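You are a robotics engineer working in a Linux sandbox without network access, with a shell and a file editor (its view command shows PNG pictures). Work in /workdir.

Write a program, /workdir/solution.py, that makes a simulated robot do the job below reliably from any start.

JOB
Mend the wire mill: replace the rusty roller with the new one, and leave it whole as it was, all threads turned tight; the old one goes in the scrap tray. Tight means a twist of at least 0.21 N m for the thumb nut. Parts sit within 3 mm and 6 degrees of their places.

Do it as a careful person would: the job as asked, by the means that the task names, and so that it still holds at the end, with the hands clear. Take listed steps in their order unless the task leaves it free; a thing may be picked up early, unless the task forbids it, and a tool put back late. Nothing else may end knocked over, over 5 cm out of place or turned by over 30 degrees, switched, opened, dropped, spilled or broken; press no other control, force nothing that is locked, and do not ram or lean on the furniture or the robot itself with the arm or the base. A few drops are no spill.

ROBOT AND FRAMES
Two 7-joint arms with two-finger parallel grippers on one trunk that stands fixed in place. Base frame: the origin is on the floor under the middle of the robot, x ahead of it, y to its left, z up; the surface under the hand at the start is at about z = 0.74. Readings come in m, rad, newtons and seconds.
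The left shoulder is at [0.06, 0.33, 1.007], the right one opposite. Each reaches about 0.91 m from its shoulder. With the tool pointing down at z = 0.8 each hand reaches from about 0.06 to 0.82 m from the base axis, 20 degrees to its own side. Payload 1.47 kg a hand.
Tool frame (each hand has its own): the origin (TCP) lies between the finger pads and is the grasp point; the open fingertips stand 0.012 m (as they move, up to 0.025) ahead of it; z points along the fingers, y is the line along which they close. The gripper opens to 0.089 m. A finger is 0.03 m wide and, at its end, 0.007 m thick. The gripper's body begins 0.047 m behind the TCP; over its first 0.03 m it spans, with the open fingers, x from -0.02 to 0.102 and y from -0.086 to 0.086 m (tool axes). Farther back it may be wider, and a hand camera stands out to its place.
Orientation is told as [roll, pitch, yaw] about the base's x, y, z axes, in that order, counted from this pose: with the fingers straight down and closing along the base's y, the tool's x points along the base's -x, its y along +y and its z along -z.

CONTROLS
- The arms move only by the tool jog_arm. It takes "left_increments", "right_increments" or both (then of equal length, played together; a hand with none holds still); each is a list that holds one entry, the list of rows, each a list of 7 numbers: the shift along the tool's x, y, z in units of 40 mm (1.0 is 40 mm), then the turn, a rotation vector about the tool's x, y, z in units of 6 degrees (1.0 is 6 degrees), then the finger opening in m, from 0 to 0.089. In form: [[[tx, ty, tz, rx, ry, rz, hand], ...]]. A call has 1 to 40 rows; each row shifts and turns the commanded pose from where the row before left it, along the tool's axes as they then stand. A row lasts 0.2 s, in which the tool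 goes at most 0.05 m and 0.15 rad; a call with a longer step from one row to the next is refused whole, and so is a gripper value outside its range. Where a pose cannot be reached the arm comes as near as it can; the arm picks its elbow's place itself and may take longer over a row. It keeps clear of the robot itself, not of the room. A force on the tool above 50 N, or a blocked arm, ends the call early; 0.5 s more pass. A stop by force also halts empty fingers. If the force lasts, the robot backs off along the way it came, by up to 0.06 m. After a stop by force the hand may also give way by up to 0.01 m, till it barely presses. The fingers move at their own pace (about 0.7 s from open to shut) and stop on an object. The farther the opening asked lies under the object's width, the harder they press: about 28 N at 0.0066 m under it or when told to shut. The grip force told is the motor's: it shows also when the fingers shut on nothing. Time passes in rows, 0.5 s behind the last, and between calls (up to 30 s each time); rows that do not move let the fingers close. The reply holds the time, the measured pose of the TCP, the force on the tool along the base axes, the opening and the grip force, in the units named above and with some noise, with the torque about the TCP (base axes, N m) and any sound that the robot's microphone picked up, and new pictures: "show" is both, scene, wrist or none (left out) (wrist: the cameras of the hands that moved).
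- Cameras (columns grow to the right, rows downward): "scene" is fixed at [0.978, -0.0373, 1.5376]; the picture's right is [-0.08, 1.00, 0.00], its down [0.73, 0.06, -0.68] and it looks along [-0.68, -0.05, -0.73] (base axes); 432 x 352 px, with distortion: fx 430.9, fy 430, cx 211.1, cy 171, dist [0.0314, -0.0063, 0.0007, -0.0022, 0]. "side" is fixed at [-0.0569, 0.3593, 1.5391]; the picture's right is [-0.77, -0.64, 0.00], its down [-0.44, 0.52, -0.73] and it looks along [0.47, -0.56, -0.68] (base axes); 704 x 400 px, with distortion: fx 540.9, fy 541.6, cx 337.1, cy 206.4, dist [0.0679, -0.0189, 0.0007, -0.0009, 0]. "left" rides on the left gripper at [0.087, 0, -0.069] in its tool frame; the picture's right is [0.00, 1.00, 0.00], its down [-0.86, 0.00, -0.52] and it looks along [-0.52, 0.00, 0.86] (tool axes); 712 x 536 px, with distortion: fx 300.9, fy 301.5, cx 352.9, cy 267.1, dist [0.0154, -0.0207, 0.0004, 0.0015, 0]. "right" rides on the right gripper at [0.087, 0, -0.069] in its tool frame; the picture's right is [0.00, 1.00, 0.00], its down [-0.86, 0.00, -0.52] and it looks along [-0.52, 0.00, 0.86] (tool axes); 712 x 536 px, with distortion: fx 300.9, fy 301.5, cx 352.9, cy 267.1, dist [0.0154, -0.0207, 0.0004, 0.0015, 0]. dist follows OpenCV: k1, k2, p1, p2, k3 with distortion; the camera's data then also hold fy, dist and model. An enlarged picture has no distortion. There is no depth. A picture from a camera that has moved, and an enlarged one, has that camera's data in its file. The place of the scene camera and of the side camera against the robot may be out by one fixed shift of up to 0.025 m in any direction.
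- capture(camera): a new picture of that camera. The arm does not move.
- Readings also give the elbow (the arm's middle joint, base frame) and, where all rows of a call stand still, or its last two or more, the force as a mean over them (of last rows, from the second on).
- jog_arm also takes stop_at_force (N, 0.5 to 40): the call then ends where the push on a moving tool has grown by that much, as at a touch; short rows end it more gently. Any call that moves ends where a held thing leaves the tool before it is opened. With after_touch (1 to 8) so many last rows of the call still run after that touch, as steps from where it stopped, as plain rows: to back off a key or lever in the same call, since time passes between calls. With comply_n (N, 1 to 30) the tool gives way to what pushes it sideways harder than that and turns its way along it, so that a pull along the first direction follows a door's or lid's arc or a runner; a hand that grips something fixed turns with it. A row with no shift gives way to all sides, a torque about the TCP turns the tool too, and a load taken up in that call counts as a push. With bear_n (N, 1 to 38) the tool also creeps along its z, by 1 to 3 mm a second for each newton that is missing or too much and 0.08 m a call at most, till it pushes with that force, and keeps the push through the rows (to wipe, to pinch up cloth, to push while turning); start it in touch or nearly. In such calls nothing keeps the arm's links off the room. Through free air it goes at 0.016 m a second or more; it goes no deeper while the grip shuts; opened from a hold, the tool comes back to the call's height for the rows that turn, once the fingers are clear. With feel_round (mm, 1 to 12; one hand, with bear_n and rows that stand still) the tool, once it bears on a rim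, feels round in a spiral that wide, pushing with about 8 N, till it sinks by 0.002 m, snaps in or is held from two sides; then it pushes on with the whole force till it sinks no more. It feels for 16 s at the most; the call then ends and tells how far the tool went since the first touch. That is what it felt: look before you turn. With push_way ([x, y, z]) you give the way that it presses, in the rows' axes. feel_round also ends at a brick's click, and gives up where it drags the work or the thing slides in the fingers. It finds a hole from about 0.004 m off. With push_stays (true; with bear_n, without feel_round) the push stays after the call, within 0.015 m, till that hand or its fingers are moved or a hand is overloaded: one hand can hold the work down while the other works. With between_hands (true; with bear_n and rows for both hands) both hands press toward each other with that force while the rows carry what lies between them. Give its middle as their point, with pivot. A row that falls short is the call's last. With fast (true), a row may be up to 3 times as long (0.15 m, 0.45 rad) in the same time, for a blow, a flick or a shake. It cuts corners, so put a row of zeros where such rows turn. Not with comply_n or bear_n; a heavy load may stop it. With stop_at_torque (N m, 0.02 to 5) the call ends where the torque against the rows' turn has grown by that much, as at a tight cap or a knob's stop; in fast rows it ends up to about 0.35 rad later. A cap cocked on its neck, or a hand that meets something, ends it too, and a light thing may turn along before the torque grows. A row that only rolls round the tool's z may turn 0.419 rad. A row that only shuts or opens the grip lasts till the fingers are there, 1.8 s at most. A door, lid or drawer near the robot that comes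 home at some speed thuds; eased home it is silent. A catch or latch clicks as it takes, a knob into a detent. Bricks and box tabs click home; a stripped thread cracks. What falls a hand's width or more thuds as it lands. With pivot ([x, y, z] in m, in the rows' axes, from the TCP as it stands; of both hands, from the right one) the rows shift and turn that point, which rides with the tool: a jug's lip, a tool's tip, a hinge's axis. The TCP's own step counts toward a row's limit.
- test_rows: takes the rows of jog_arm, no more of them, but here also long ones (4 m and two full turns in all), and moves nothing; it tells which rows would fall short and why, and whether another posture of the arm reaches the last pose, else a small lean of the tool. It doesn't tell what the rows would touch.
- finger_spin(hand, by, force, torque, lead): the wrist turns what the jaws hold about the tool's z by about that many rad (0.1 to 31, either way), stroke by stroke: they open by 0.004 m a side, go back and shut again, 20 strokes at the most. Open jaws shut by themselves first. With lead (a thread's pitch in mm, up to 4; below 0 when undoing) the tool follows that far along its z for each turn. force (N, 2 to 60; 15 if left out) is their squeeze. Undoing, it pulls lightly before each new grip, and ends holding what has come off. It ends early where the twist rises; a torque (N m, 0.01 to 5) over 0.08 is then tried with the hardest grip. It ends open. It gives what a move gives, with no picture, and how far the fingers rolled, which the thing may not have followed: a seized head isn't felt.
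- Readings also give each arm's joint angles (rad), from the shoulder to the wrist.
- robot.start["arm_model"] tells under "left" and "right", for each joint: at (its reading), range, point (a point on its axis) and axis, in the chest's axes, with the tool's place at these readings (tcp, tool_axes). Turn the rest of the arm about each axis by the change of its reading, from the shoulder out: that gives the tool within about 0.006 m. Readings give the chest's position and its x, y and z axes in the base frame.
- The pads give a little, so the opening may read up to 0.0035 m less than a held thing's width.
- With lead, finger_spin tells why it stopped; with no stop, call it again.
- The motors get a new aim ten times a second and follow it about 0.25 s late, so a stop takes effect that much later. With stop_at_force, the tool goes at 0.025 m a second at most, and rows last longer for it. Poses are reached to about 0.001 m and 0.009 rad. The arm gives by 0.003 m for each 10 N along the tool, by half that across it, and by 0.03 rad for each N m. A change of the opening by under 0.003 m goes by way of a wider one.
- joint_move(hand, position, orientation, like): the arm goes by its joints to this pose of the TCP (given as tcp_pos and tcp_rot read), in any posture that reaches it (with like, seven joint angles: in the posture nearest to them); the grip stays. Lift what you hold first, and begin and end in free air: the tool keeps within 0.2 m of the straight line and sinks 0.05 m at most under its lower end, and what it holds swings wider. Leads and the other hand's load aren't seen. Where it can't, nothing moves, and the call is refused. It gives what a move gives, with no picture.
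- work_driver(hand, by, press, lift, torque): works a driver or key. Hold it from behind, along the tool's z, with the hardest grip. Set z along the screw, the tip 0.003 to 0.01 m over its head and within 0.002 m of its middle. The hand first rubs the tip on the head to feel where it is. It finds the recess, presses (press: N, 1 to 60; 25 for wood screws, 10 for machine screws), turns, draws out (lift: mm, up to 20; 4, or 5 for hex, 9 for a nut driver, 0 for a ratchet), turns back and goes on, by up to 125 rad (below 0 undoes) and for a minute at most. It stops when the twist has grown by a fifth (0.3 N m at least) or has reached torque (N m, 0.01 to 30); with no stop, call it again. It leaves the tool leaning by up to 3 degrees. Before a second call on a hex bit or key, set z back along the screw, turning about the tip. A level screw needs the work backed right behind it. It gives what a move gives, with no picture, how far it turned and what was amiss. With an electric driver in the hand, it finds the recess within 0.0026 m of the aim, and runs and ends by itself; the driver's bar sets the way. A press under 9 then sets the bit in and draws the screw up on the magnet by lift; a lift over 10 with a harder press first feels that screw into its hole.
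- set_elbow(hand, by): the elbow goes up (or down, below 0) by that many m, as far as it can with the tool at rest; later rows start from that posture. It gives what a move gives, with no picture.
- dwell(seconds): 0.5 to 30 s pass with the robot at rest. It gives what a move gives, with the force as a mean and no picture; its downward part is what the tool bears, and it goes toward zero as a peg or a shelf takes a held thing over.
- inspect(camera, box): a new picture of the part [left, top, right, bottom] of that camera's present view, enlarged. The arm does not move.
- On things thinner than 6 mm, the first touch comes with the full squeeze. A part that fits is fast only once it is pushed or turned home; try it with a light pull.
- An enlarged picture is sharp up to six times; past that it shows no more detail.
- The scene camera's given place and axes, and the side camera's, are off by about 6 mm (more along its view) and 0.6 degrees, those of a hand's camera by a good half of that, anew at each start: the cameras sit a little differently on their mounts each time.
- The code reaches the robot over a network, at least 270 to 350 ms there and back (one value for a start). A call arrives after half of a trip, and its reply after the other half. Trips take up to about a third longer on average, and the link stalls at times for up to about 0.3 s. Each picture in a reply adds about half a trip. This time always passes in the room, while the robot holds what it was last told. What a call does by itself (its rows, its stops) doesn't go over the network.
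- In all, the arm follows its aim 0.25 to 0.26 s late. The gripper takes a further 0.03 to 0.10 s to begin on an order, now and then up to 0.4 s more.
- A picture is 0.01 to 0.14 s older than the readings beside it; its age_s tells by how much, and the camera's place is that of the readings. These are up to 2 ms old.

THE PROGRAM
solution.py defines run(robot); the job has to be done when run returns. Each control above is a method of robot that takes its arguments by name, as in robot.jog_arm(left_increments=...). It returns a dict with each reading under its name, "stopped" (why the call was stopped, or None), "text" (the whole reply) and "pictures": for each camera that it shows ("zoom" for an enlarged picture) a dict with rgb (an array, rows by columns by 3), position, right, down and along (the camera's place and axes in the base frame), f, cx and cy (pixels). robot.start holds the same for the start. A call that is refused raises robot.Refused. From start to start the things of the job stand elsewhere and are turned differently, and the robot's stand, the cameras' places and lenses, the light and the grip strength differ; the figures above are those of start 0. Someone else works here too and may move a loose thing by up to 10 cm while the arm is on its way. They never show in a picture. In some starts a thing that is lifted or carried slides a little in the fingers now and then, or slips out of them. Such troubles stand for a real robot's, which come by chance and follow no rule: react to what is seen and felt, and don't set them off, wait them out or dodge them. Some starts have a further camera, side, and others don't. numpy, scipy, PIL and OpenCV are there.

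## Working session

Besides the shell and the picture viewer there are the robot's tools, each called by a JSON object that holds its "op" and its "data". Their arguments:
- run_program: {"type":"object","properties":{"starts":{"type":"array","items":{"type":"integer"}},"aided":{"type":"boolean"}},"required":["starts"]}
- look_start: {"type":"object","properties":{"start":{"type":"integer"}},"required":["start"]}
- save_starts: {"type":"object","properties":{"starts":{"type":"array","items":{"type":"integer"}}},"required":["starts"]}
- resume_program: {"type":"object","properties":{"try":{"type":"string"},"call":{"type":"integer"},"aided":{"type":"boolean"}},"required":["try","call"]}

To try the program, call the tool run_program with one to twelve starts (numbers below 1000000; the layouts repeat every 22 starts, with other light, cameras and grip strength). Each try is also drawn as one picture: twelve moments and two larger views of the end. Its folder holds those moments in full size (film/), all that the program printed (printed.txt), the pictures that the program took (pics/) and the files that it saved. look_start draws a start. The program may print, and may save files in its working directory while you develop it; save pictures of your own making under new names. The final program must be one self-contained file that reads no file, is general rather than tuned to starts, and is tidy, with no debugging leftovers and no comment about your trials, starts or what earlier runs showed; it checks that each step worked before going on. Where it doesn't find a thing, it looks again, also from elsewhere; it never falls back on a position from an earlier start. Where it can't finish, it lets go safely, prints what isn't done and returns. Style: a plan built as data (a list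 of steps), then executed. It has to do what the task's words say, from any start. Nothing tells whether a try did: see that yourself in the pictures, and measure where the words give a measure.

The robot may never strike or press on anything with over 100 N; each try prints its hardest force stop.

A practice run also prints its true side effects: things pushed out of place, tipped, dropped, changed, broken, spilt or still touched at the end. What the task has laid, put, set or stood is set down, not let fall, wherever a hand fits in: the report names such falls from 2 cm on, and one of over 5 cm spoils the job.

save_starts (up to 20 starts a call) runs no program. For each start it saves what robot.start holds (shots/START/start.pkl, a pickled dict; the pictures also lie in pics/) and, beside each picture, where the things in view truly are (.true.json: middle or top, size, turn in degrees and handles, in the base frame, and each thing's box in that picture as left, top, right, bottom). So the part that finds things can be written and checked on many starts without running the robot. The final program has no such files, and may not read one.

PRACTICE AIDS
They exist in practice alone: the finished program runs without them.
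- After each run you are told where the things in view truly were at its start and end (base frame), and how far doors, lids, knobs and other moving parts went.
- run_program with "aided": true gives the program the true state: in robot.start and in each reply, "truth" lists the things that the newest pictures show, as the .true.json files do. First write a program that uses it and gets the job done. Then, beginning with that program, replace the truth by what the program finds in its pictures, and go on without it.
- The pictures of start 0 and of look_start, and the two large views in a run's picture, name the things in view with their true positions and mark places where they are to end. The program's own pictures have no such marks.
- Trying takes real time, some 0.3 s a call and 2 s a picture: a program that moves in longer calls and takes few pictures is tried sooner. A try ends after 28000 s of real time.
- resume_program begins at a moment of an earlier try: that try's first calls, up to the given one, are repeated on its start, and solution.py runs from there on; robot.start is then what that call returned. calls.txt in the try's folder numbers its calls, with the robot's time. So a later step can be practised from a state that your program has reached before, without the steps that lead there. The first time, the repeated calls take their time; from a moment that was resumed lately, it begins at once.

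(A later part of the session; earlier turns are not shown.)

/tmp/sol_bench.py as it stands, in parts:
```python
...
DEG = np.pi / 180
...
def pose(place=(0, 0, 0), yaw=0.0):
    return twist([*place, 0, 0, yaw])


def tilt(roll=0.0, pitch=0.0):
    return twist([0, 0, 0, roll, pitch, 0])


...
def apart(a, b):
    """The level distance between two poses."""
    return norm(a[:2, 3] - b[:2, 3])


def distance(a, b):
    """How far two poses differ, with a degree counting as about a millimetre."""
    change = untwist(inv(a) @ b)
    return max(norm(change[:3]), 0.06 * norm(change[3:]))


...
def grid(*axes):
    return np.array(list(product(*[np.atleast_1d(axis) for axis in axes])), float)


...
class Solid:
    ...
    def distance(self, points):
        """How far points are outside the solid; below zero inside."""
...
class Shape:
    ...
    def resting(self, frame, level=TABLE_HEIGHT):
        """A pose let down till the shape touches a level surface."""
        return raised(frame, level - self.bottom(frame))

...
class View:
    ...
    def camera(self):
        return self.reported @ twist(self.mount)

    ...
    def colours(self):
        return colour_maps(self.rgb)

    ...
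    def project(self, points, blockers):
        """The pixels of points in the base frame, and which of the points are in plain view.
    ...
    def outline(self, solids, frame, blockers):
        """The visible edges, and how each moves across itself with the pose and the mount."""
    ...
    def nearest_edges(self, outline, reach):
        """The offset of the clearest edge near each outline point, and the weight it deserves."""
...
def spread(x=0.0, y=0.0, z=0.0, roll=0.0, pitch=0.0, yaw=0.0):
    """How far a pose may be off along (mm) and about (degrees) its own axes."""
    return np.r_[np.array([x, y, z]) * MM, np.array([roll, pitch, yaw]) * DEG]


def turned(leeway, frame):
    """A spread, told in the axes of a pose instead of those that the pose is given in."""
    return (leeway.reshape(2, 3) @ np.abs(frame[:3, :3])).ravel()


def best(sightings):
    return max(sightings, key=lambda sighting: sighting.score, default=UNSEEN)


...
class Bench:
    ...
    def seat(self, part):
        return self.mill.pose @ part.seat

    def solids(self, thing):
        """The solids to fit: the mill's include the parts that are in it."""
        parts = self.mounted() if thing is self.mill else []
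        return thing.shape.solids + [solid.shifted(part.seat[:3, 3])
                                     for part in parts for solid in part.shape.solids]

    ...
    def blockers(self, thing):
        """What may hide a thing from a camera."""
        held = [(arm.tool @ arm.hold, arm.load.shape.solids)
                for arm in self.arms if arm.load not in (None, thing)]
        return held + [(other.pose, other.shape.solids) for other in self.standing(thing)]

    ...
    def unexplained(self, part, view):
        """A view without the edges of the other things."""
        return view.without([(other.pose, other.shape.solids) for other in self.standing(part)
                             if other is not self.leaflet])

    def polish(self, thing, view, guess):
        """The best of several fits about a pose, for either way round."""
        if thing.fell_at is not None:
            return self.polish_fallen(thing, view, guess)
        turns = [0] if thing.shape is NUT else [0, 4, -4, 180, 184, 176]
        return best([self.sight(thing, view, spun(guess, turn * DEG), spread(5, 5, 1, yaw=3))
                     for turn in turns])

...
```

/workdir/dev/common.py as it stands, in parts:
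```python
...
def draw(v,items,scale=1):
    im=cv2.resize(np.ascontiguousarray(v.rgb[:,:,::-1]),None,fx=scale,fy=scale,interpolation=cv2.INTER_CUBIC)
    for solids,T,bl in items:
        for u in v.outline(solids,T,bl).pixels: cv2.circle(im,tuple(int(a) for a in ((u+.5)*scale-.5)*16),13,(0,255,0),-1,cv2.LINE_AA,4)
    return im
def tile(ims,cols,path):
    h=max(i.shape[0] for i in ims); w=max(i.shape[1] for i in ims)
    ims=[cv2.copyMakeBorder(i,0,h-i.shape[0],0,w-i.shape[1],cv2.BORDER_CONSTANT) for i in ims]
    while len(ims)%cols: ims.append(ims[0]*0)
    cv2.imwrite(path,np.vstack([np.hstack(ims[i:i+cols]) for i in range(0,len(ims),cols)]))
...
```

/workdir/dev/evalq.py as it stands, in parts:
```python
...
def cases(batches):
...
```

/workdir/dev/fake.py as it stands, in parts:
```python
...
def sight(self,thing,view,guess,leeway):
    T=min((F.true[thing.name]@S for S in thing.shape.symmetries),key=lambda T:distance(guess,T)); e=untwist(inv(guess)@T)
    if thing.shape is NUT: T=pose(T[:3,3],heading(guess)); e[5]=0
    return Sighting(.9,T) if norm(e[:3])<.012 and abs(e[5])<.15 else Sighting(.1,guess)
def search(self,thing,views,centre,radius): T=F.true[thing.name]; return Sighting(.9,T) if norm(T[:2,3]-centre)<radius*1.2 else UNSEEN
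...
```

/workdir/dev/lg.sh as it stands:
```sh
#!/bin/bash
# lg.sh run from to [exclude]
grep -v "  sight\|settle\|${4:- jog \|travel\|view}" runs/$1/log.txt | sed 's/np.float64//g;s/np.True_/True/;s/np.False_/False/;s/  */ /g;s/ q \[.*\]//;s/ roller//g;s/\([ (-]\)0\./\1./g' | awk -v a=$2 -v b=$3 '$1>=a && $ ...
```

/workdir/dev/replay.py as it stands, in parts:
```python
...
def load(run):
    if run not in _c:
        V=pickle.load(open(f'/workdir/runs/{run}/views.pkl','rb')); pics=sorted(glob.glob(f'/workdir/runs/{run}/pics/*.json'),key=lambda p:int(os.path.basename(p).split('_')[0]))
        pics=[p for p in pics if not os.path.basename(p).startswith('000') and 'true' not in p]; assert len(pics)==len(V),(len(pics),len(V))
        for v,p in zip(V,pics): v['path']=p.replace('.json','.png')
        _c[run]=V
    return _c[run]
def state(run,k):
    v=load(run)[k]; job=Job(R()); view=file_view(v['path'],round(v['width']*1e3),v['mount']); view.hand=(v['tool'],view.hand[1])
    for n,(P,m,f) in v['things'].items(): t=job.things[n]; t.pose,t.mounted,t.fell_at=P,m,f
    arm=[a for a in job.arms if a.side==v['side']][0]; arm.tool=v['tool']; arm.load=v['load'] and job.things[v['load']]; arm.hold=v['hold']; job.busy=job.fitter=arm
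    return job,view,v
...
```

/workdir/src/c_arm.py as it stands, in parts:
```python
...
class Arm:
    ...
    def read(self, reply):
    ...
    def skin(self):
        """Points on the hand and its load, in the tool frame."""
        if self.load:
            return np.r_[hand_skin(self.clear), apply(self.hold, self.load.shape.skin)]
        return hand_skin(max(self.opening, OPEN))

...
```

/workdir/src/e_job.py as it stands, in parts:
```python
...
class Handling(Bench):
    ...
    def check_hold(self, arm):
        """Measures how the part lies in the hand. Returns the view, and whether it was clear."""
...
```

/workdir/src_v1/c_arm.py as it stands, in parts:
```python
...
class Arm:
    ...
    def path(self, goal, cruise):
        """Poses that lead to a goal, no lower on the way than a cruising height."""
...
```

View /workdir/v/a.png

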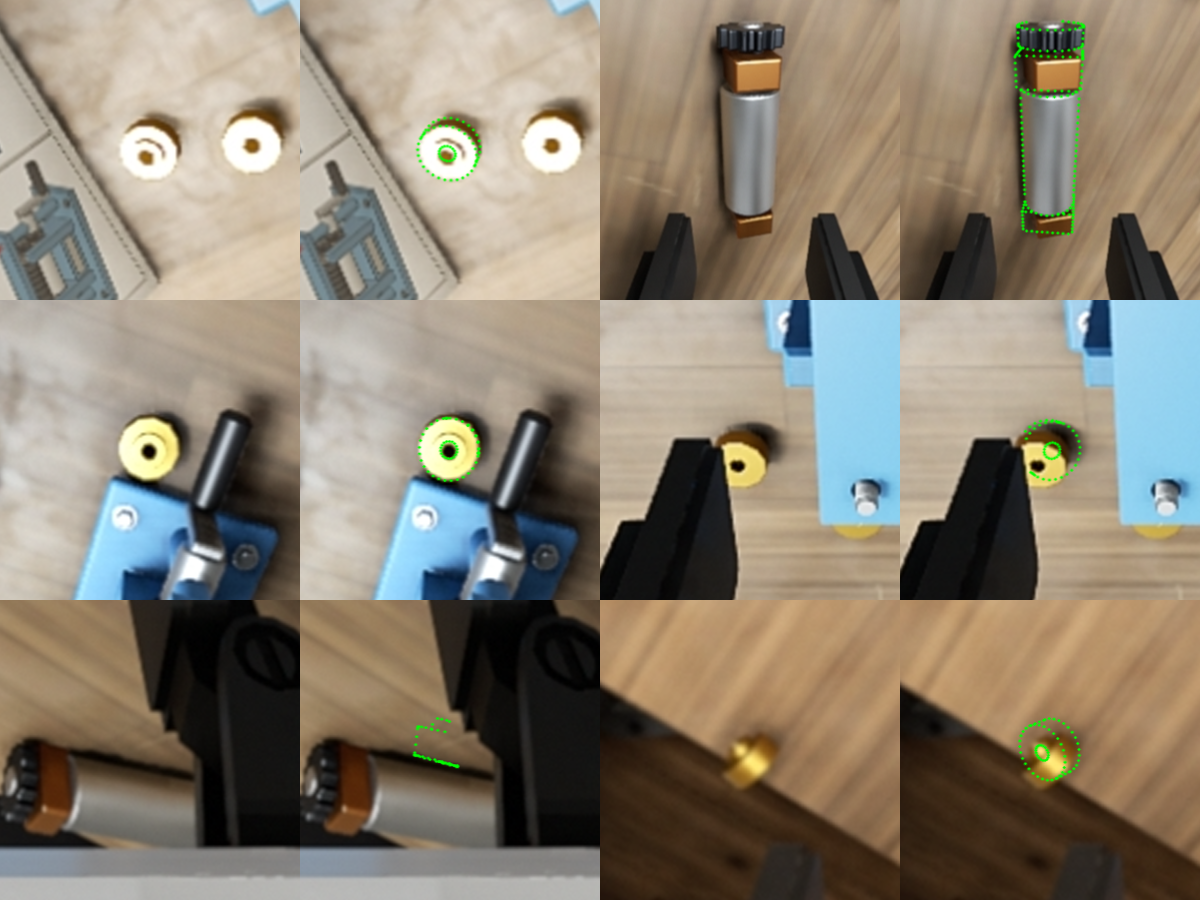

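```bash
cd /workdir && export OMP_NUM_THREADS=1; cat > /tmp/t.py <<'EOF'
exec(open('/workdir/dev/cases.py').read())
job,view,v=state('022_start12',30); part=job.things['new roller']; QUIET[0]=False
un=job.unexplained(part,view)
f=job.polish(part,un,part.pose)
print('--')
for sp in (spread(7,7,1,0,0,4),spread(4,4,1,0,0,2),spread(2,2,1,0,0,1)): f=job.sight(part,un,part.pose,sp)
c=view.project(np.array([f.pose[:3,3]]),[])[0][0]; sc=3.2
ims=[cv2.getRectSubPix(draw(view,x,sc),(500,800),tuple(map(float,(c+.5)*sc))) for x in ([],[(part.shape.solids,f.pose,job.blockers(part))])]
tile(ims,2,'/workdir/v/a.png')
EOF
python3 /tmp/t.py | cut -c1-150
```

```text
  sight new roller edges 0.55 colours 0.88 [ 1.326  1.23  -0.244  0.    -0.     0.062]
  sight new roller edges 0.55 colours 0.88 [ 1.326  1.23  -0.244  0.    -0.     0.062]
  sight new roller edges 0.50 colours 0.71 [-1.072 -1.277 -0.336 -0.     0.     0.444]
  sight new roller edges 0.56 colours 0.90 [ 1.485  0.362 -1.365 -4.575  0.377 -0.227]
  sight new roller edges 0.37 colours 0.70 [-1.689 -0.007  1.488 -4.896  0.274  0.088]
  sight new roller edges 0.47 colours 0.90 [1.368 0.616 1.061 4.018 0.348 0.345]
  sight new roller edges 0.43 colours 0.63 [ 0.064  0.178 -1.453  3.229 -0.88   0.143]
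--
  sight new roller edges 0.55 colours 0.88 [ 1.326  1.23  -0.244  0.    -0.     0.062]
  sight new roller edges 0.56 colours 0.87 [ 1.332  1.259 -0.238  0.    -0.     0.171]
  sight new roller edges 0.55 colours 0.88 [ 1.305  1.162 -0.34   0.     0.     0.034]
```

View /workdir/v/a.png

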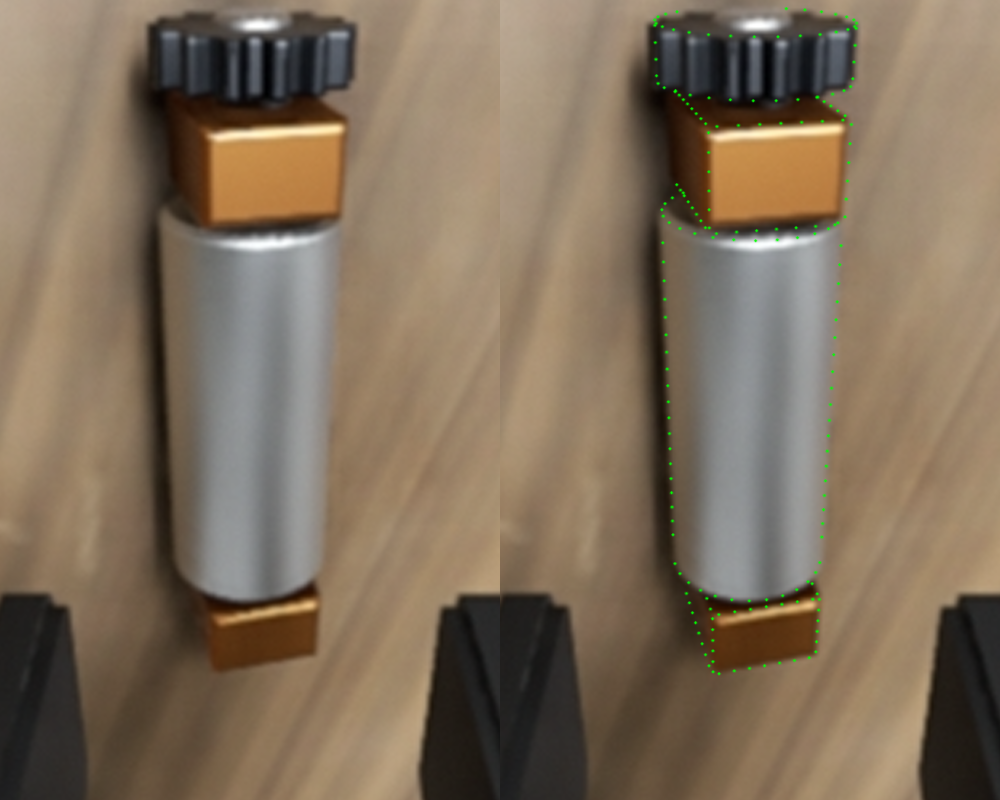

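```bash
cd /workdir && export OMP_NUM_THREADS=1; cat > /tmp/t.py <<'EOF'
exec(open('/workdir/dev/evalq.py').read().split("if __name__=='__main__':\n  for i,")[0])
out=[]
for i,(run,k,name,t) in enumerate(cases(['022','024'])):
    if 'roller' not in name or t['centre'][2]>.757 or i%2!=int(sys.argv[1]): continue
    job,view,v=state(run,k); part=job.things[name]; sh=part.shape
    px,shown=view.project(np.array([t['centre']])+grid((-.01,.01),(-.01,.01),.01),job.blockers(part)); far=norm(view.camera[:3,3]-t['centre'])
    if shown.mean()<.5 or far>.55: continue
    un=job.unexplained(part,view); mid=(sh.skin.max(0)+sh.skin.min(0))/2
    G=pose(t['centre'],t['yaw']*DEG)@pose(-mid); R={}
    for roll in (0,73,90,-73):
        fs=[job.sight(part,un,sh.resting(G@pose((0,y,0))@tilt(roll*DEG)),turned(spread(5,5,1,10*(abs(roll)==73),0,3),tilt(roll*DEG))) for y in (-.005,0,.005)]
        L=[]
        for f in fs:
            if not f.score: continue
            o=un.outline(sh.solids[3:],f.pose,[(f.pose,sh.solids[:3])]+job.blockers(part)); fo,w=un.nearest_edges(o,2)
            m=np.abs(o.by_pose[:,3])/norm(o.by_pose[:,:3],axis=1)
            L.append((f.score,w.mean(),np.average(w,weights=m)))
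        R[roll]=np.array(L) if L else np.zeros((1,3))
    flat=min(t['tilt'],180-t['tilt'])<20; A=R[0]; B=np.concatenate([R[r] for r in (73,90,-73)])
    if not flat: A,B=B,A
    W=np.array([[1,0,0],[.5,.5,0],[.5,0,.5],[0,0,1]]).T
    print(i,name[:5],t['tilt'],'%.2f'%far,(A@W).max(0).round(2),((A@W).max(0)-(B@W).max(0)).round(2))
EOF
(python3 /tmp/t.py 0 > /tmp/a & python3 /tmp/t.py 1 > /tmp/b; wait); sort -n /tmp/a /tmp/b
```

```text
0 new r 0 0.38 [0.81 0.71 0.77 0.72] [0.09 0.15 0.07 0.04]
1 new r 0 0.18 [0.83 0.7  0.69 0.54] [0.15 0.16 0.14 0.12]Traceback (most recent call last):
  File "/tmp/t.py", line 5, in <module>
    job,view,v=state(run,k); part=job.things[name]; sh=part.shape
               ~~~~~^^^^^^^
  File "<string>", line 21, in state
TypeError: 'dict' object is not callable
Traceback (most recent call last):
  File "/tmp/t.py", line 5, in <module>
    job,view,v=state(run,k); part=job.things[name]; sh=part.shape
               ~~~~~^^^^^^^
  File "<string>", line 21, in state
TypeError: 'dict' object is not callable
```

```bash
cd /workdir && export OMP_NUM_THREADS=1; sed -i 's/\bR\b/RR/g' /tmp/t.py; (python3 /tmp/t.py 0 > /tmp/a & python3 /tmp/t.py 1 > /tmp/b; wait); sort -n /tmp/a /tmp/b | tr -d '[]' | sed 's/  */ /g;s/0\././g'
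```

```text
0 new r 0 .38 .81 .71 .77 .72 .09 .15 .07 .04
1 new r 0 .18 .83 .7 .69 .54 .15 .16 .14 .12
16 rusty 79 .18 .79 .68 .64 .5 .24 .29 .28 .33
17 rusty 79 .18 .78 .71 .7 .64 .21 .34 .33 .45
18 rusty 79 .18 .77 .69 .71 .65 .16 .27 .28 .41
19 rusty 79 .18 .74 .67 .68 .61 .16 .26 .28 .4 
20 rusty 79 .18 .75 .68 .67 .6 .13 .19 .2 .28
21 rusty 79 .18 .75 .68 .68 .6 .17 .3 .31 .43
22 rusty 79 .20 .78 .73 .74 .7 .2 .28 .28 .35
23 rusty 0 .20 .75 .68 .7 .64 .07 .17 .14 .22
37 rusty 70 .38 .73 .64 .63 .54 .09 .11 .14 .17
38 rusty 70 .37 .78 .68 .73 .7 .1 .14 .2 .32
39 rusty 70 .20 .78 .69 .72 .66 .1 .23 .3 .48
40 rusty 70 .37 .72 .63 .66 .6 .09 .14 .17 .24
41 rusty 70 .37 .78 .69 .73 .67 .1 .12 .17 .24
52 new r 180 .37 .85 .7 .72 .6 .05 .06 .07 .06
53 new r 180 .18 .79 .62 .61 .43 .02 .06 .04 .05
54 new r 180 .18 .8 .66 .65 .52 .02 .06 . -. 
59 groov 70 .40 .74 .72 .69 .63 .13 .19 .24 .34
60 groov 70 .37 .64 .6 .56 .48 .03 .08 .13 .22
61 groov 70 .18 .75 .68 .67 .61 .15 .22 .21 .27
62 groov 79 .18 .73 .66 .67 .6 .12 .2 .21 .26
63 groov 79 .18 .75 .68 .67 .59 .12 .2 .21 .31
64 groov 79 .18 .75 .68 .67 .59 .11 .21 .22 .32
65 groov 110 .18 .82 .8 .8 .79 .16 .3 .34 .52
66 groov 110 .18 .73 .66 .66 .59 .16 .23 .25 .33
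67 groov 101 .18 .78 .69 .69 .61 .16 .2 .21 .26
68 groov 101 .18 .75 .67 .66 .57 .13 .2 .2 .27
69 groov 101 .19 .85 .75 .72 .59 .18 .3 .25 .32
70 groov 101 .18 .82 .76 .75 .68 .18 .31 .32 .46
71 groov 79 .18 .89 .81 .8 .72 .24 .37 .4 .43
72 groov 79 .19 .78 .7 .71 .65 .22 .29 .32 .42
73 groov 79 .19 .78 .72 .74 .7 .23 .31 .35 .46
74 groov 79 .19 .88 .77 .75 .62 .23 .3 .29 .36
75 groov 0 .19 .83 .78 .73 .63 .12 .24 .18 .21
76 groov 0 .19 .73 .71 .73 .74 .06 .18 .21 .35
83 groov 0 .37 .57 .5 .51 .45 .04 .08 .05 .05
84 groov 0 .41 .67 .64 .66 .65 .03 .06 .04 .04
85 groov 0 .18 .71 .61 .6 .49 .15 .23 .17 .17
86 groov 0 .18 .78 .7 .73 .68 .15 .24 .23 .31
102 groov 0 .37 .4 .51 .49 .57 -.07 .06 .05 .11
103 groov 0 .37 .69 .67 .66 .63 .1 .18 .14 .15
118 groov 180 .38 .77 .69 .69 .62 .1 .15 .13 .16
119 groov 180 .18 .78 .64 .67 .57 .11 .19 .17 .21
120 rusty 180 .38 .84 .72 .77 .71 .05 .1 .1 .11
121 rusty 180 .18 .81 .73 .73 .65 .12 .2 .18 .16
126 rusty 180 .38 .8 .69 .7 .6 .07 .1 .1 .13
127 rusty 180 .20 .74 .61 .63 .54 .06 .11 .07 .07
128 rusty 180 .20 .71 .57 .55 .42 -.01 .01 -.04 -.05
129 rusty 180 .20 .66 .56 .54 .42 .04 .03 -.01 -.07
130 rusty 180 .20 .73 .59 .62 .52 -.01 .04 . .01
131 rusty 180 .19 .76 .61 .66 .56 .03 .04 .06 .09
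132 rusty 180 .20 .73 .58 .64 .54 -. .04 .07 .12
133 rusty 180 .19 .77 .64 .69 .61 .06 .09 .12 .17
134 rusty 180 .18 .79 .64 .6 .43 .04 .1 .02 -.03
144 groov 110 .37 .72 .64 .62 .53 .09 .15 .17 .26
145 groov 110 .39 .66 .62 .66 .66 -.03 . .05 .13
146 groov 110 .31 .81 .74 .73 .65 .14 .2 .18 .21
149 groov 83 .20 .8 .71 .72 .65 .27 .26 .31 .34
150 groov 83 .38 .65 .58 .66 .68 .01 .02 .1 .17
151 groov 83 .37 .67 .62 .6 .55 .04 .06 .14 .26
152 groov 70 .21 .84 .76 .74 .65 .2 .26 .33 .46
153 groov 70 .19 .75 .71 .69 .64 .17 .25 .23 .29
154 groov 93 .20 .76 .69 .7 .64 .11 .21 .28 .37
155 groov 93 .19 .7 .64 .66 .62 .19 .23 .3 .41
156 groov 70 .20 .66 .65 .7 .73 .1 .19 .32 .55
157 groov 70 .19 .73 .68 .68 .62 .17 .25 .21 .24
158 groov 70 .20 .71 .67 .67 .63 .08 .17 .25 .43
159 groov 70 .19 .74 .69 .69 .63 .21 .26 .22 .23
160 groov 70 .20 .68 .65 .68 .68 .07 .15 .28 .48
161 groov 70 .19 .72 .67 .67 .62 .16 .23 .19 .22
169 new r 110 .40 .81 .71 .71 .62 .01 .07 .19 .36
170 new r 110 .18 .79 .72 .71 .64 .18 .29 .3 .41
171 new r 110 .18 .9 .8 .82 .73 .18 .28 .33 .49
172 new r 101 .19 .8 .7 .75 .7 .15 .24 .31 .46
173 new r 101 .18 .8 .73 .74 .68 .19 .29 .31 .43
174 new r 110 .19 .74 .67 .66 .59 .17 .24 .28 .4 
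175 new r 110 .37 .79 .66 .66 .57 .03 .09 .17 .35
176 new r 110 .18 .79 .73 .7 .62 .19 .29 .23 .28
```

```bash
cd /workdir && export OMP_NUM_THREADS=1; cat > /tmp/t.py <<'EOF'
exec(open('/workdir/dev/evalq.py').read().split("if __name__=='__main__':\n  for i,")[0]); ims=[]
for i,(run,k,name,t) in enumerate(cases(['022','024'])):
    if i not in (83,102,60,150,33,34): continue
    job,view,v=state(run,k); part=job.things[name]
    c=view.project(np.array([t['centre']]),[])[0][0]; r=int(min(.085*300/norm(view.camera[:3,3]-t['centre']),170)); sc=120/r
    for im in [view.rgb]+[np.repeat((view.colours[n]*255).astype(np.uint8)[...,None],3,2) for n in ('brass','dark')]:
        im=cv2.getRectSubPix(np.ascontiguousarray(im),(2*r,2*r),tuple(map(float,c))); ims.append(cv2.resize(im,(240,240),interpolation=cv2.INTER_CUBIC))
tile(ims,6,'/workdir/v/a.png')
EOF
python3 /tmp/t.py
```

```text
(no output)
```

View /workdir/v/a.png

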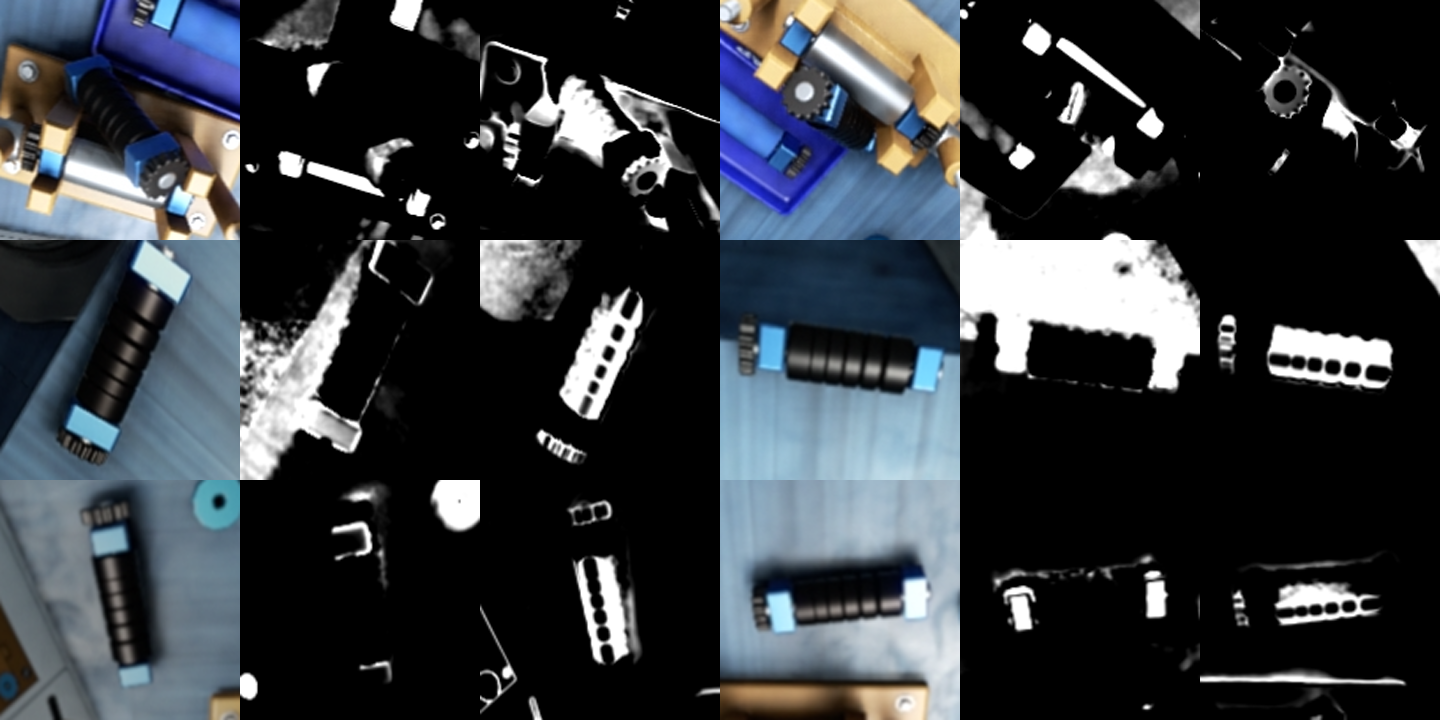

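```bash
cd /workdir && export OMP_NUM_THREADS=1; cat > dev/evalr.py <<'EOF'
"""evalr.py BATCH: scores of the ordinary sightings (held parts, seats, parts on the table, first search)"""
exec(open('/workdir/dev/cases.py').read()); out={}
for run in sorted(os.path.basename(p) for b in sys.argv[1].split(',') for p in glob.glob(f'/workdir/runs/{b}_*')):
    V=load(run)
    for k,v in enumerate(V):
        if k<4: continue
        job,view,v=state(run,k); arm=job.busy; cam=view.camera[:3,3]
        if arm.load:
            if arm.load.fell_at is not None: continue
            job.look=lambda arm:view; sc=[]; s0=job.sight; job.sight=lambda *a:(sc.append(s0(*a)),sc[-1])[1]; job.check_hold(arm); out.setdefault('hold '+arm.load.name[:5],[]).append((best(sc).score,run[4:],k)); continue
        for p in job.parts:
            if p.pose is None or p.fell_at is not None: continue
            if apart(p.pose,v['tool'])<.004 and p.mounted and not any(q.mounted and q.seat[2,3]>p.seat[2,3] for q in job.parts): out.setdefault('seat '+p.name[:5],[]).append((job.sight(p,view,p.pose,spread(3,3,3,2,2,2)).score,run[4:],k))
            elif apart(p.pose,v['tool'])<.01 and not p.mounted: out.setdefault('table '+p.name[:5],[]).append((job.polish(p,view,p.pose).score,run[4:],k))
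    if len(V)>5:
        job,_,v=state(run,4); p=job.things['new roller']; P=p.pose; p.pose=None; job.busy.load=None
        for k in range(4):
            view=state(run,k)[1]; view.mount=v['mount'] if V[k]['side']==v['side'] else view.mount; f=job.search(p,[view],job.mill.pose[:2,3],.4); good=f.pose is not None and distance(f.pose,P)<.012
            out.setdefault('first '+('right' if good else 'wrong'),[]).append((f.score,run[4:],k))
for key,L in sorted(out.items()):
    s=np.array([x[0] for x in L]); L=sorted(L,reverse='wrong' in key)
    print(key.ljust(12),len(s),np.percentile(s,[10,50,90]).round(2),*['%.2f %s:%d'%x for x in L[:4]])
EOF
(python3 dev/evalr.py 022 > /tmp/r0a 2>&1 & python3 dev/evalr.py 024,021,016 > /tmp/r0b 2>&1; wait); cat /tmp/r0a /tmp/r0b | sed 's/start//g;s/0\././g' | tail -40
```

```text
first right  32 [.74 .85 .9 ] .64 5:1 .73 1:1 .74 12:0 .74 12:1
first wrong  8 [.   .   .15] .50 17:3 .00 7:3 .00 5:0 .00 17:1
hold bridg   7 [.94 .95 1.  ] .92 5:9 .95 12:44 .95 1:9 .95 10:9
hold crank   7 [.93 .96 1.  ] .93 12:4 .93 10:4 .95 7:4 .96 14:4
hold groov   15 [.74 .76 .77] .73 12:39 .74 12:37 .75 12:38 .75 12:41
hold new r   8 [.76 .78 .8 ] .74 5:96 .77 5:93 .78 5:97 .78 17:20
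hold other   8 [.98 1.   1.02] .95 14:11 1.00 13:8 1.00 17:6 1.00 10:6
hold rusty   5 [.79 .79 .85] .78 7:22 .79 17:17 .79 12:24 .84 1:15
seat bridg   9 [.92 .93 .96] .91 12:45 .92 17:29 .92 14:13 .92 10:8
seat groov   13 [.67 .7  .73] .65 14:16 .67 17:24 .68 1:11 .69 10:11
seat new r   18 [.7  .82 .84] .13 5:101 .53 5:100 .76 7:110 .77 7:130
seat other   2 [1.02 1.04 1.06] 1.02 17:45 1.06 17:44
seat rusty   8 [.66 .7  .75] .65 5:14 .66 14:22 .67 17:16 .69 7:21
table bridg  11 [.96 1.02 1.03] .66 12:43 .96 14:15 1.00 10:10 1.01 1:28
table crank  10 [.91 1.05 1.09] -.00 17:30 1.01 14:5 1.04 1:5 1.04 12:46
table groov  12 [.73 .78 .8 ] .69 10:13 .73 12:22 .75 12:34 .77 5:13
table new r  6 [.79 .81 .88] .77 12:31 .80 7:24 .80 5:92 .83 1:20
table other  10 [1.   1.04 1.08] .99 14:12 1.00 14:10 1.03 13:9 1.04 10:7
table rusty  7 [.78 .82 .84] .76 7:23 .80 12:25 .81 17:18 .82 1:19
Traceback (most recent call last):
  File "/workdir/dev/evalr.py", line 7, in <module>
    job,view,v=state(run,k); arm=job.busy; cam=view.camera[:3,3]
               ~~~~~^^^^^^^
  File "<string>", line 22, in state
ValueError: not enough values to unpack (expected 3, got 2)
```

```bash
cd /workdir && export OMP_NUM_THREADS=1; python3 dev/evalr.py 024,021 > /tmp/r0b 2>&1; cat /tmp/r0b | sed 's/start//g;s/0\././g'; ls shots | wc -l; head -30 dev/t2.py | cut -c1-200
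```

```text
first right  35 [.7  .82 .89] .66 24:0 .66 28:0 .67 22:3 .67 3:0
first wrong  13 [.   .   .53] .58 27:1 .54 27:0 .50 27:2 .00 3:1
hold bridg   17 [.89 .95 1.  ] .86 22:25 .88 16:27 .90 0:29 .93 22:10
hold crank   14 [.9  .98 1.04] .87 28:4 .90 3:4 .91 11:30 .93 29:4
hold groov   12 [.75 .77 .83] .69 0:24 .75 11:12 .75 29:12 .76 24:26
hold new r   10 [.73 .79 .84] .71 22:19 .73 28:68 .75 27:23 .78 16:21
hold other   14 [.94 1.   1.07] .92 3:6 .93 22:37 .94 22:6 .98 11:33
hold rusty   12 [.75 .8  .84] .73 22:16 .74 29:15 .78 28:65 .79 23:19
seat bridg   18 [.88 .95 .99] .86 28:11 .87 27:7 .89 3:8 .92 11:8
seat crank   10 [.98 1.04 1.07] .96 22:35 .98 24:38 .99 25:41 1.00 16:31
seat groov   17 [.66 .71 .75] .62 11:11 .64 28:14 .67 22:23 .68 25:10
seat new r   9 [.76 .83 .86] .73 28:69 .77 24:24 .81 23:23 .82 27:24
seat other   12 [.98 1.03 1.06] .80 11:34 .97 22:38 .98 22:39 .99 23:36
seat rusty   10 [.66 .75 .82] .60 27:13 .66 11:14 .68 28:61 .74 25:13
table bridg  19 [.92 1.02 1.08] .00 0:27 .85 28:13 .94 22:24 .97 22:11
table crank  15 [.98 1.03 1.09] .96 22:33 .98 28:5 .98 3:5 1.00 22:27
table groov  70 [.59 .73 .77] .02 27:56 .51 27:57 .58 27:115 .58 27:112
table new r  12 [.77 .82 .88] .75 11:20 .77 28:67 .80 22:18 .82 27:21
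table other  15 [.95 1.04 1.07] .00 22:7 .94 22:36 .97 3:7 1.00 22:8
table rusty  20 [.7  .79 .85] .00 27:17 .62 25:24 .71 22:17 .72 23:18
42
from common import *
what=sys.argv[1]
for s in eval(sys.argv[2]):
    st=start(s); t=truth(s); b=t['mill bridge']; M=pose([*b['centre'][:2],.74],b['yaw']*DEG); line=f'{s:2d} '
    for h in('left','right'):
        v=start_view(st,h); t0=time.time(); bl=[(M,whole())]
        if what=='mill': sh,sol,G,bl=MILL,whole(),M,[]
        elif what=='roller': sh=roller('grey'); sol=sh.solids; r=t['new roller']; G=pose(r['centre'],r['yaw']*DEG)@pose([-.005,0,0])
        elif what=='tray':
            sh=TRAY; sol=sh.solids; r=t.get('scrap tray'); G=pose([*r['centre'][:2],.74],r['yaw']*DEG) if r else M@pose([.225,-.135,0])
        c=v.sweep(sh,np.array([.55,0]) if what=='mill' else M[:2,3],.55 if what=='mill' else .4,bl,6); res=[]
        for k,T in enumerate(c):
            f=v.fit(sol,T,spread(8,8,2,0,0,6),bl)
            if f.pose is None: continue
            l=v.likeness(sh,f.pose,bl); e=untwist(inv(G)@f.pose); a=e[5]/DEG
            if what=='tray': a=(a+90)%180-90
            res.append((f.score+.25*l,f.score,l,k,norm(e[:2])*1e3,a))
        res.sort(reverse=True); good=[r for r in res if r[4]<15 and abs(r[5])<8]; bad=[r for r in res if r not in good]
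        f=lambda r:'%.2f(e%.2f c%.2f) #%d d%3.0f a%4.0f'%r[0] if r else ' '*33
        line+=f' | {"OK " if good and good[0]==res[0] else "BAD"} {f(good)} / {f(bad)}'
    print(line,'%.1f'%(time.time()-t0),flush=True)
```

```bash
cd /workdir && export OMP_NUM_THREADS=1; W=150 dev/lg.sh 024_start27 330 760 | grep -v "truth\|fallen\|put in" | awk '!/hold/ || c++<12' | head -70
```

```text
 348.3 #140 search bridge .00 -
 348.3 #140 search crank-side nut .00 -
 348.3 #140 search grooved .69 (.5045 .0196 .7553 y-37 p-0 r0)
 348.3 #140 ===== lay the rusty in the scrap tray
 348.3 #140 way rusty ('left', 'cost 4.41', False, (.047), '(.6291 .1071 .8317 y135 p-0 r-0)')
 364.1 #143 way rusty ('left', 'cost 3.41', False, (.047), '(.6291 .1071 .8317 y135 p-0 r-0)')
 375.5 #148 spot rusty (-.1850 -.1550 .0153 y-30 p0 r-0) (.3886 .1284 .7716 y105 p-0 r0)
 381.1 #150 hold rusty .84 [ .86 .609 16.157 -.264 -.139 -179.782]
 387.3 #153 lowered True (.3886 .1288 .7554 y-75 p0 r0) .1
 390.3 #156 way rusty ('right', 'cost 2.28', True, (.047), '(.3886 .1302 .7718 y-75 p0 r0)')
 407.8 #161 way rusty ('right', 'cost .28', True, (.047), '(.3878 .1280 .7718 y-74 p-0 r0)')
 415.1 #164 TROUBLE lay the rusty in the scrap tray the fingers met something on their way to the rusty
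 415.1 #164 ===== lay the rusty in the scrap tray
 415.1 #164 way rusty ('right', 'cost 1.56', True, (.047), '(.3878 .1280 .7718 y106 p-0 r0)')
 422.1 #166 search rusty .86 (.3657 .0843 .7551 y-75 p-0 r0)
 422.1 #166 way rusty ('right', 'cost 1.56', True, (.047), '(.3657 .0843 .7718 y105 p0 r0)')
 428.6 #169 way rusty ('right', 'cost .56', True, (.047), '(.3654 .0843 .7718 y105 p-0 r0)')
 442.8 #174 hold rusty .80 [ -.167 -1.354 17.247 -1.404 .54 179.91 ]
 450.4 #177 lowered True (.6943 -.1468 .7592 y-45 p0 r0) -.1
 454.3 #180 way new ('left', 'cost 2.15', True, (.047), '(.3060 .1992 .7718 y-111 p0 r0)')
 468.4 #185 way new ('left', 'cost .15', True, (.047), '(.3044 .1990 .7718 y-111 p0 r0)')
 486.4 #195 hold new .80 [ -1.645 .544 17.305 .575 .774 -179.924]
 504.4 #205 hold new .75 [ -1.424 .624 23.379 -.105 -6.825 179.838]
 527.2 #219 ===== put back the grooved
 527.2 #219 way grooved ('left', 'cost .87', True, (.047), '(.5045 .0196 .7718 y143 p-0 r-0)')
 532.0 #222 way grooved ('left', 'cost 6.45', False, (.047), '(.5068 .0233 .7706 y143 p-0 r12)')
 535.2 #224 way grooved ('left', 'cost 5.24', False, (.047), '(.5052 .0218 .7703 y143 p0 r8)')
 548.6 #233 hold grooved .72 [ .014 .787 16.665 -2.339 92.581 154.138]
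 548.6 #233 spot grooved (-.0350 -.1400 .0181 y7 p0 r-20) (.4986 .0247 .7710 y142 p1 r-42)
 552.9 #235 hold grooved .72 [ .298 .475 16.138 -.652 92.725 153.814]
 559.6 #239 lowered True (.5056 .0326 .7601 y-38 p0 r-20) 1.9
 563.9 #243 search grooved .50 (.5144 .0414 .7554 y-37 p1 r104)
 583.8 #245 search bridge .57 (.5788 .2564 .7500 y0 p-0 r0)
 583.8 #245 search grooved .66 (.5199 .0508 .7546 y-39 p-0 r78)
 599.5 #247 search bridge .00 -
 599.5 #247 search grooved .66 (.5208 .0520 .7548 y-38 p-0 r79)
 599.5 #247 way grooved ('left', 'cost 7.16', False, (.047), '(.5175 .0477 .7732 y142 p0 r-19)')
 615.8 #250 way grooved ('left', 'cost 6.34', False, (.047), '(.5174 .0476 .7735 y142 p-0 r-20)')
 627.0 #257 hold grooved .71 [ .926 .683 20.811 .523 87.01 -157.295]
 627.0 #257 spot grooved (-.0500 -.1550 .0170 y97 p0 r10) (.4710 .0418 .7704 y-128 p0 r48)
 634.1 #259 hold grooved .73 [ .872 .694 23.498 1.23 86.943 -156.743]
 641.8 #263 lowered True (.4849 .0326 .7577 y52 p-0 r10) .6
 646.0 #267 way grooved ('left', 'cost 6.70', False, (.047), '(.5020 .0197 .7706 y53 p0 r11)')
 658.4 #270 way grooved ('left', 'cost 5.73', False, (.047), '(.5020 .0203 .7702 y54 p-0 r12)')
 671.5 #278 hold grooved .65 [ .269 .387 15.585 -59.484 -1.315 -.354]
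 671.5 #278 spot grooved (-.0350 -.1550 .0181 y114 p0 r20) (.4860 .0262 .7704 y68 p1 r-39)
 677.1 #280 hold grooved .69 [ .25 .544 15.729 -57.349 -.99 -.405]
 682.8 #283 lowered True (.4956 .0213 .7595 y69 p-0 r20) 1.3
 687.0 #287 way grooved ('left', 'cost 7.51', False, (.047), '(.5149 .0156 .7724 y68 p-0 r17)')
 695.2 #290 way grooved ('left', 'cost 6.89', False, (.047), '(.5158 .0162 .7728 y68 p-0 r18)')
 705.5 #296 hold grooved .63 [ 1.962 .554 19.006 107.162 -.183 .509]
 705.5 #296 spot grooved (-.0200 -.1550 .0186 y128 p-0 r-153) (.4925 .0153 .7723 y83 p0 r-46)
 711.2 #298 hold grooved .68 [ 1.956 .438 18.839 108.048 -.146 .782]
 717.3 #301 lowered True (.5063 .0126 .7586 y83 p-0 r-153) .1
 721.5 #305 way grooved ('left', 'cost 6.58', False, (.047), '(.5182 .0120 .7723 y84 p-0 r13)')
 727.6 #308 way grooved ('left', 'cost 5.60', False, (.047), '(.5179 .0129 .7703 y84 p-0 r12)')
 736.6 #313 spot grooved (-.0050 -.1550 .0181 y129 p-0 r20) (.5070 .0039 .7704 y84 p-0 r-39)
 747.1 #318 lowered True (.5163 .0009 .7592 y84 p-0 r20) 1.1
 751.3 #322 way grooved ('left', 'cost 6.58', False, (.047), '(.5308 -.0002 .7719 y83 p-0 r13)')
 757.4 #325 way grooved ('left', 'cost 5.52', False, (.047), '(.5308 .0006 .7701 y84 p0 r12)')
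```

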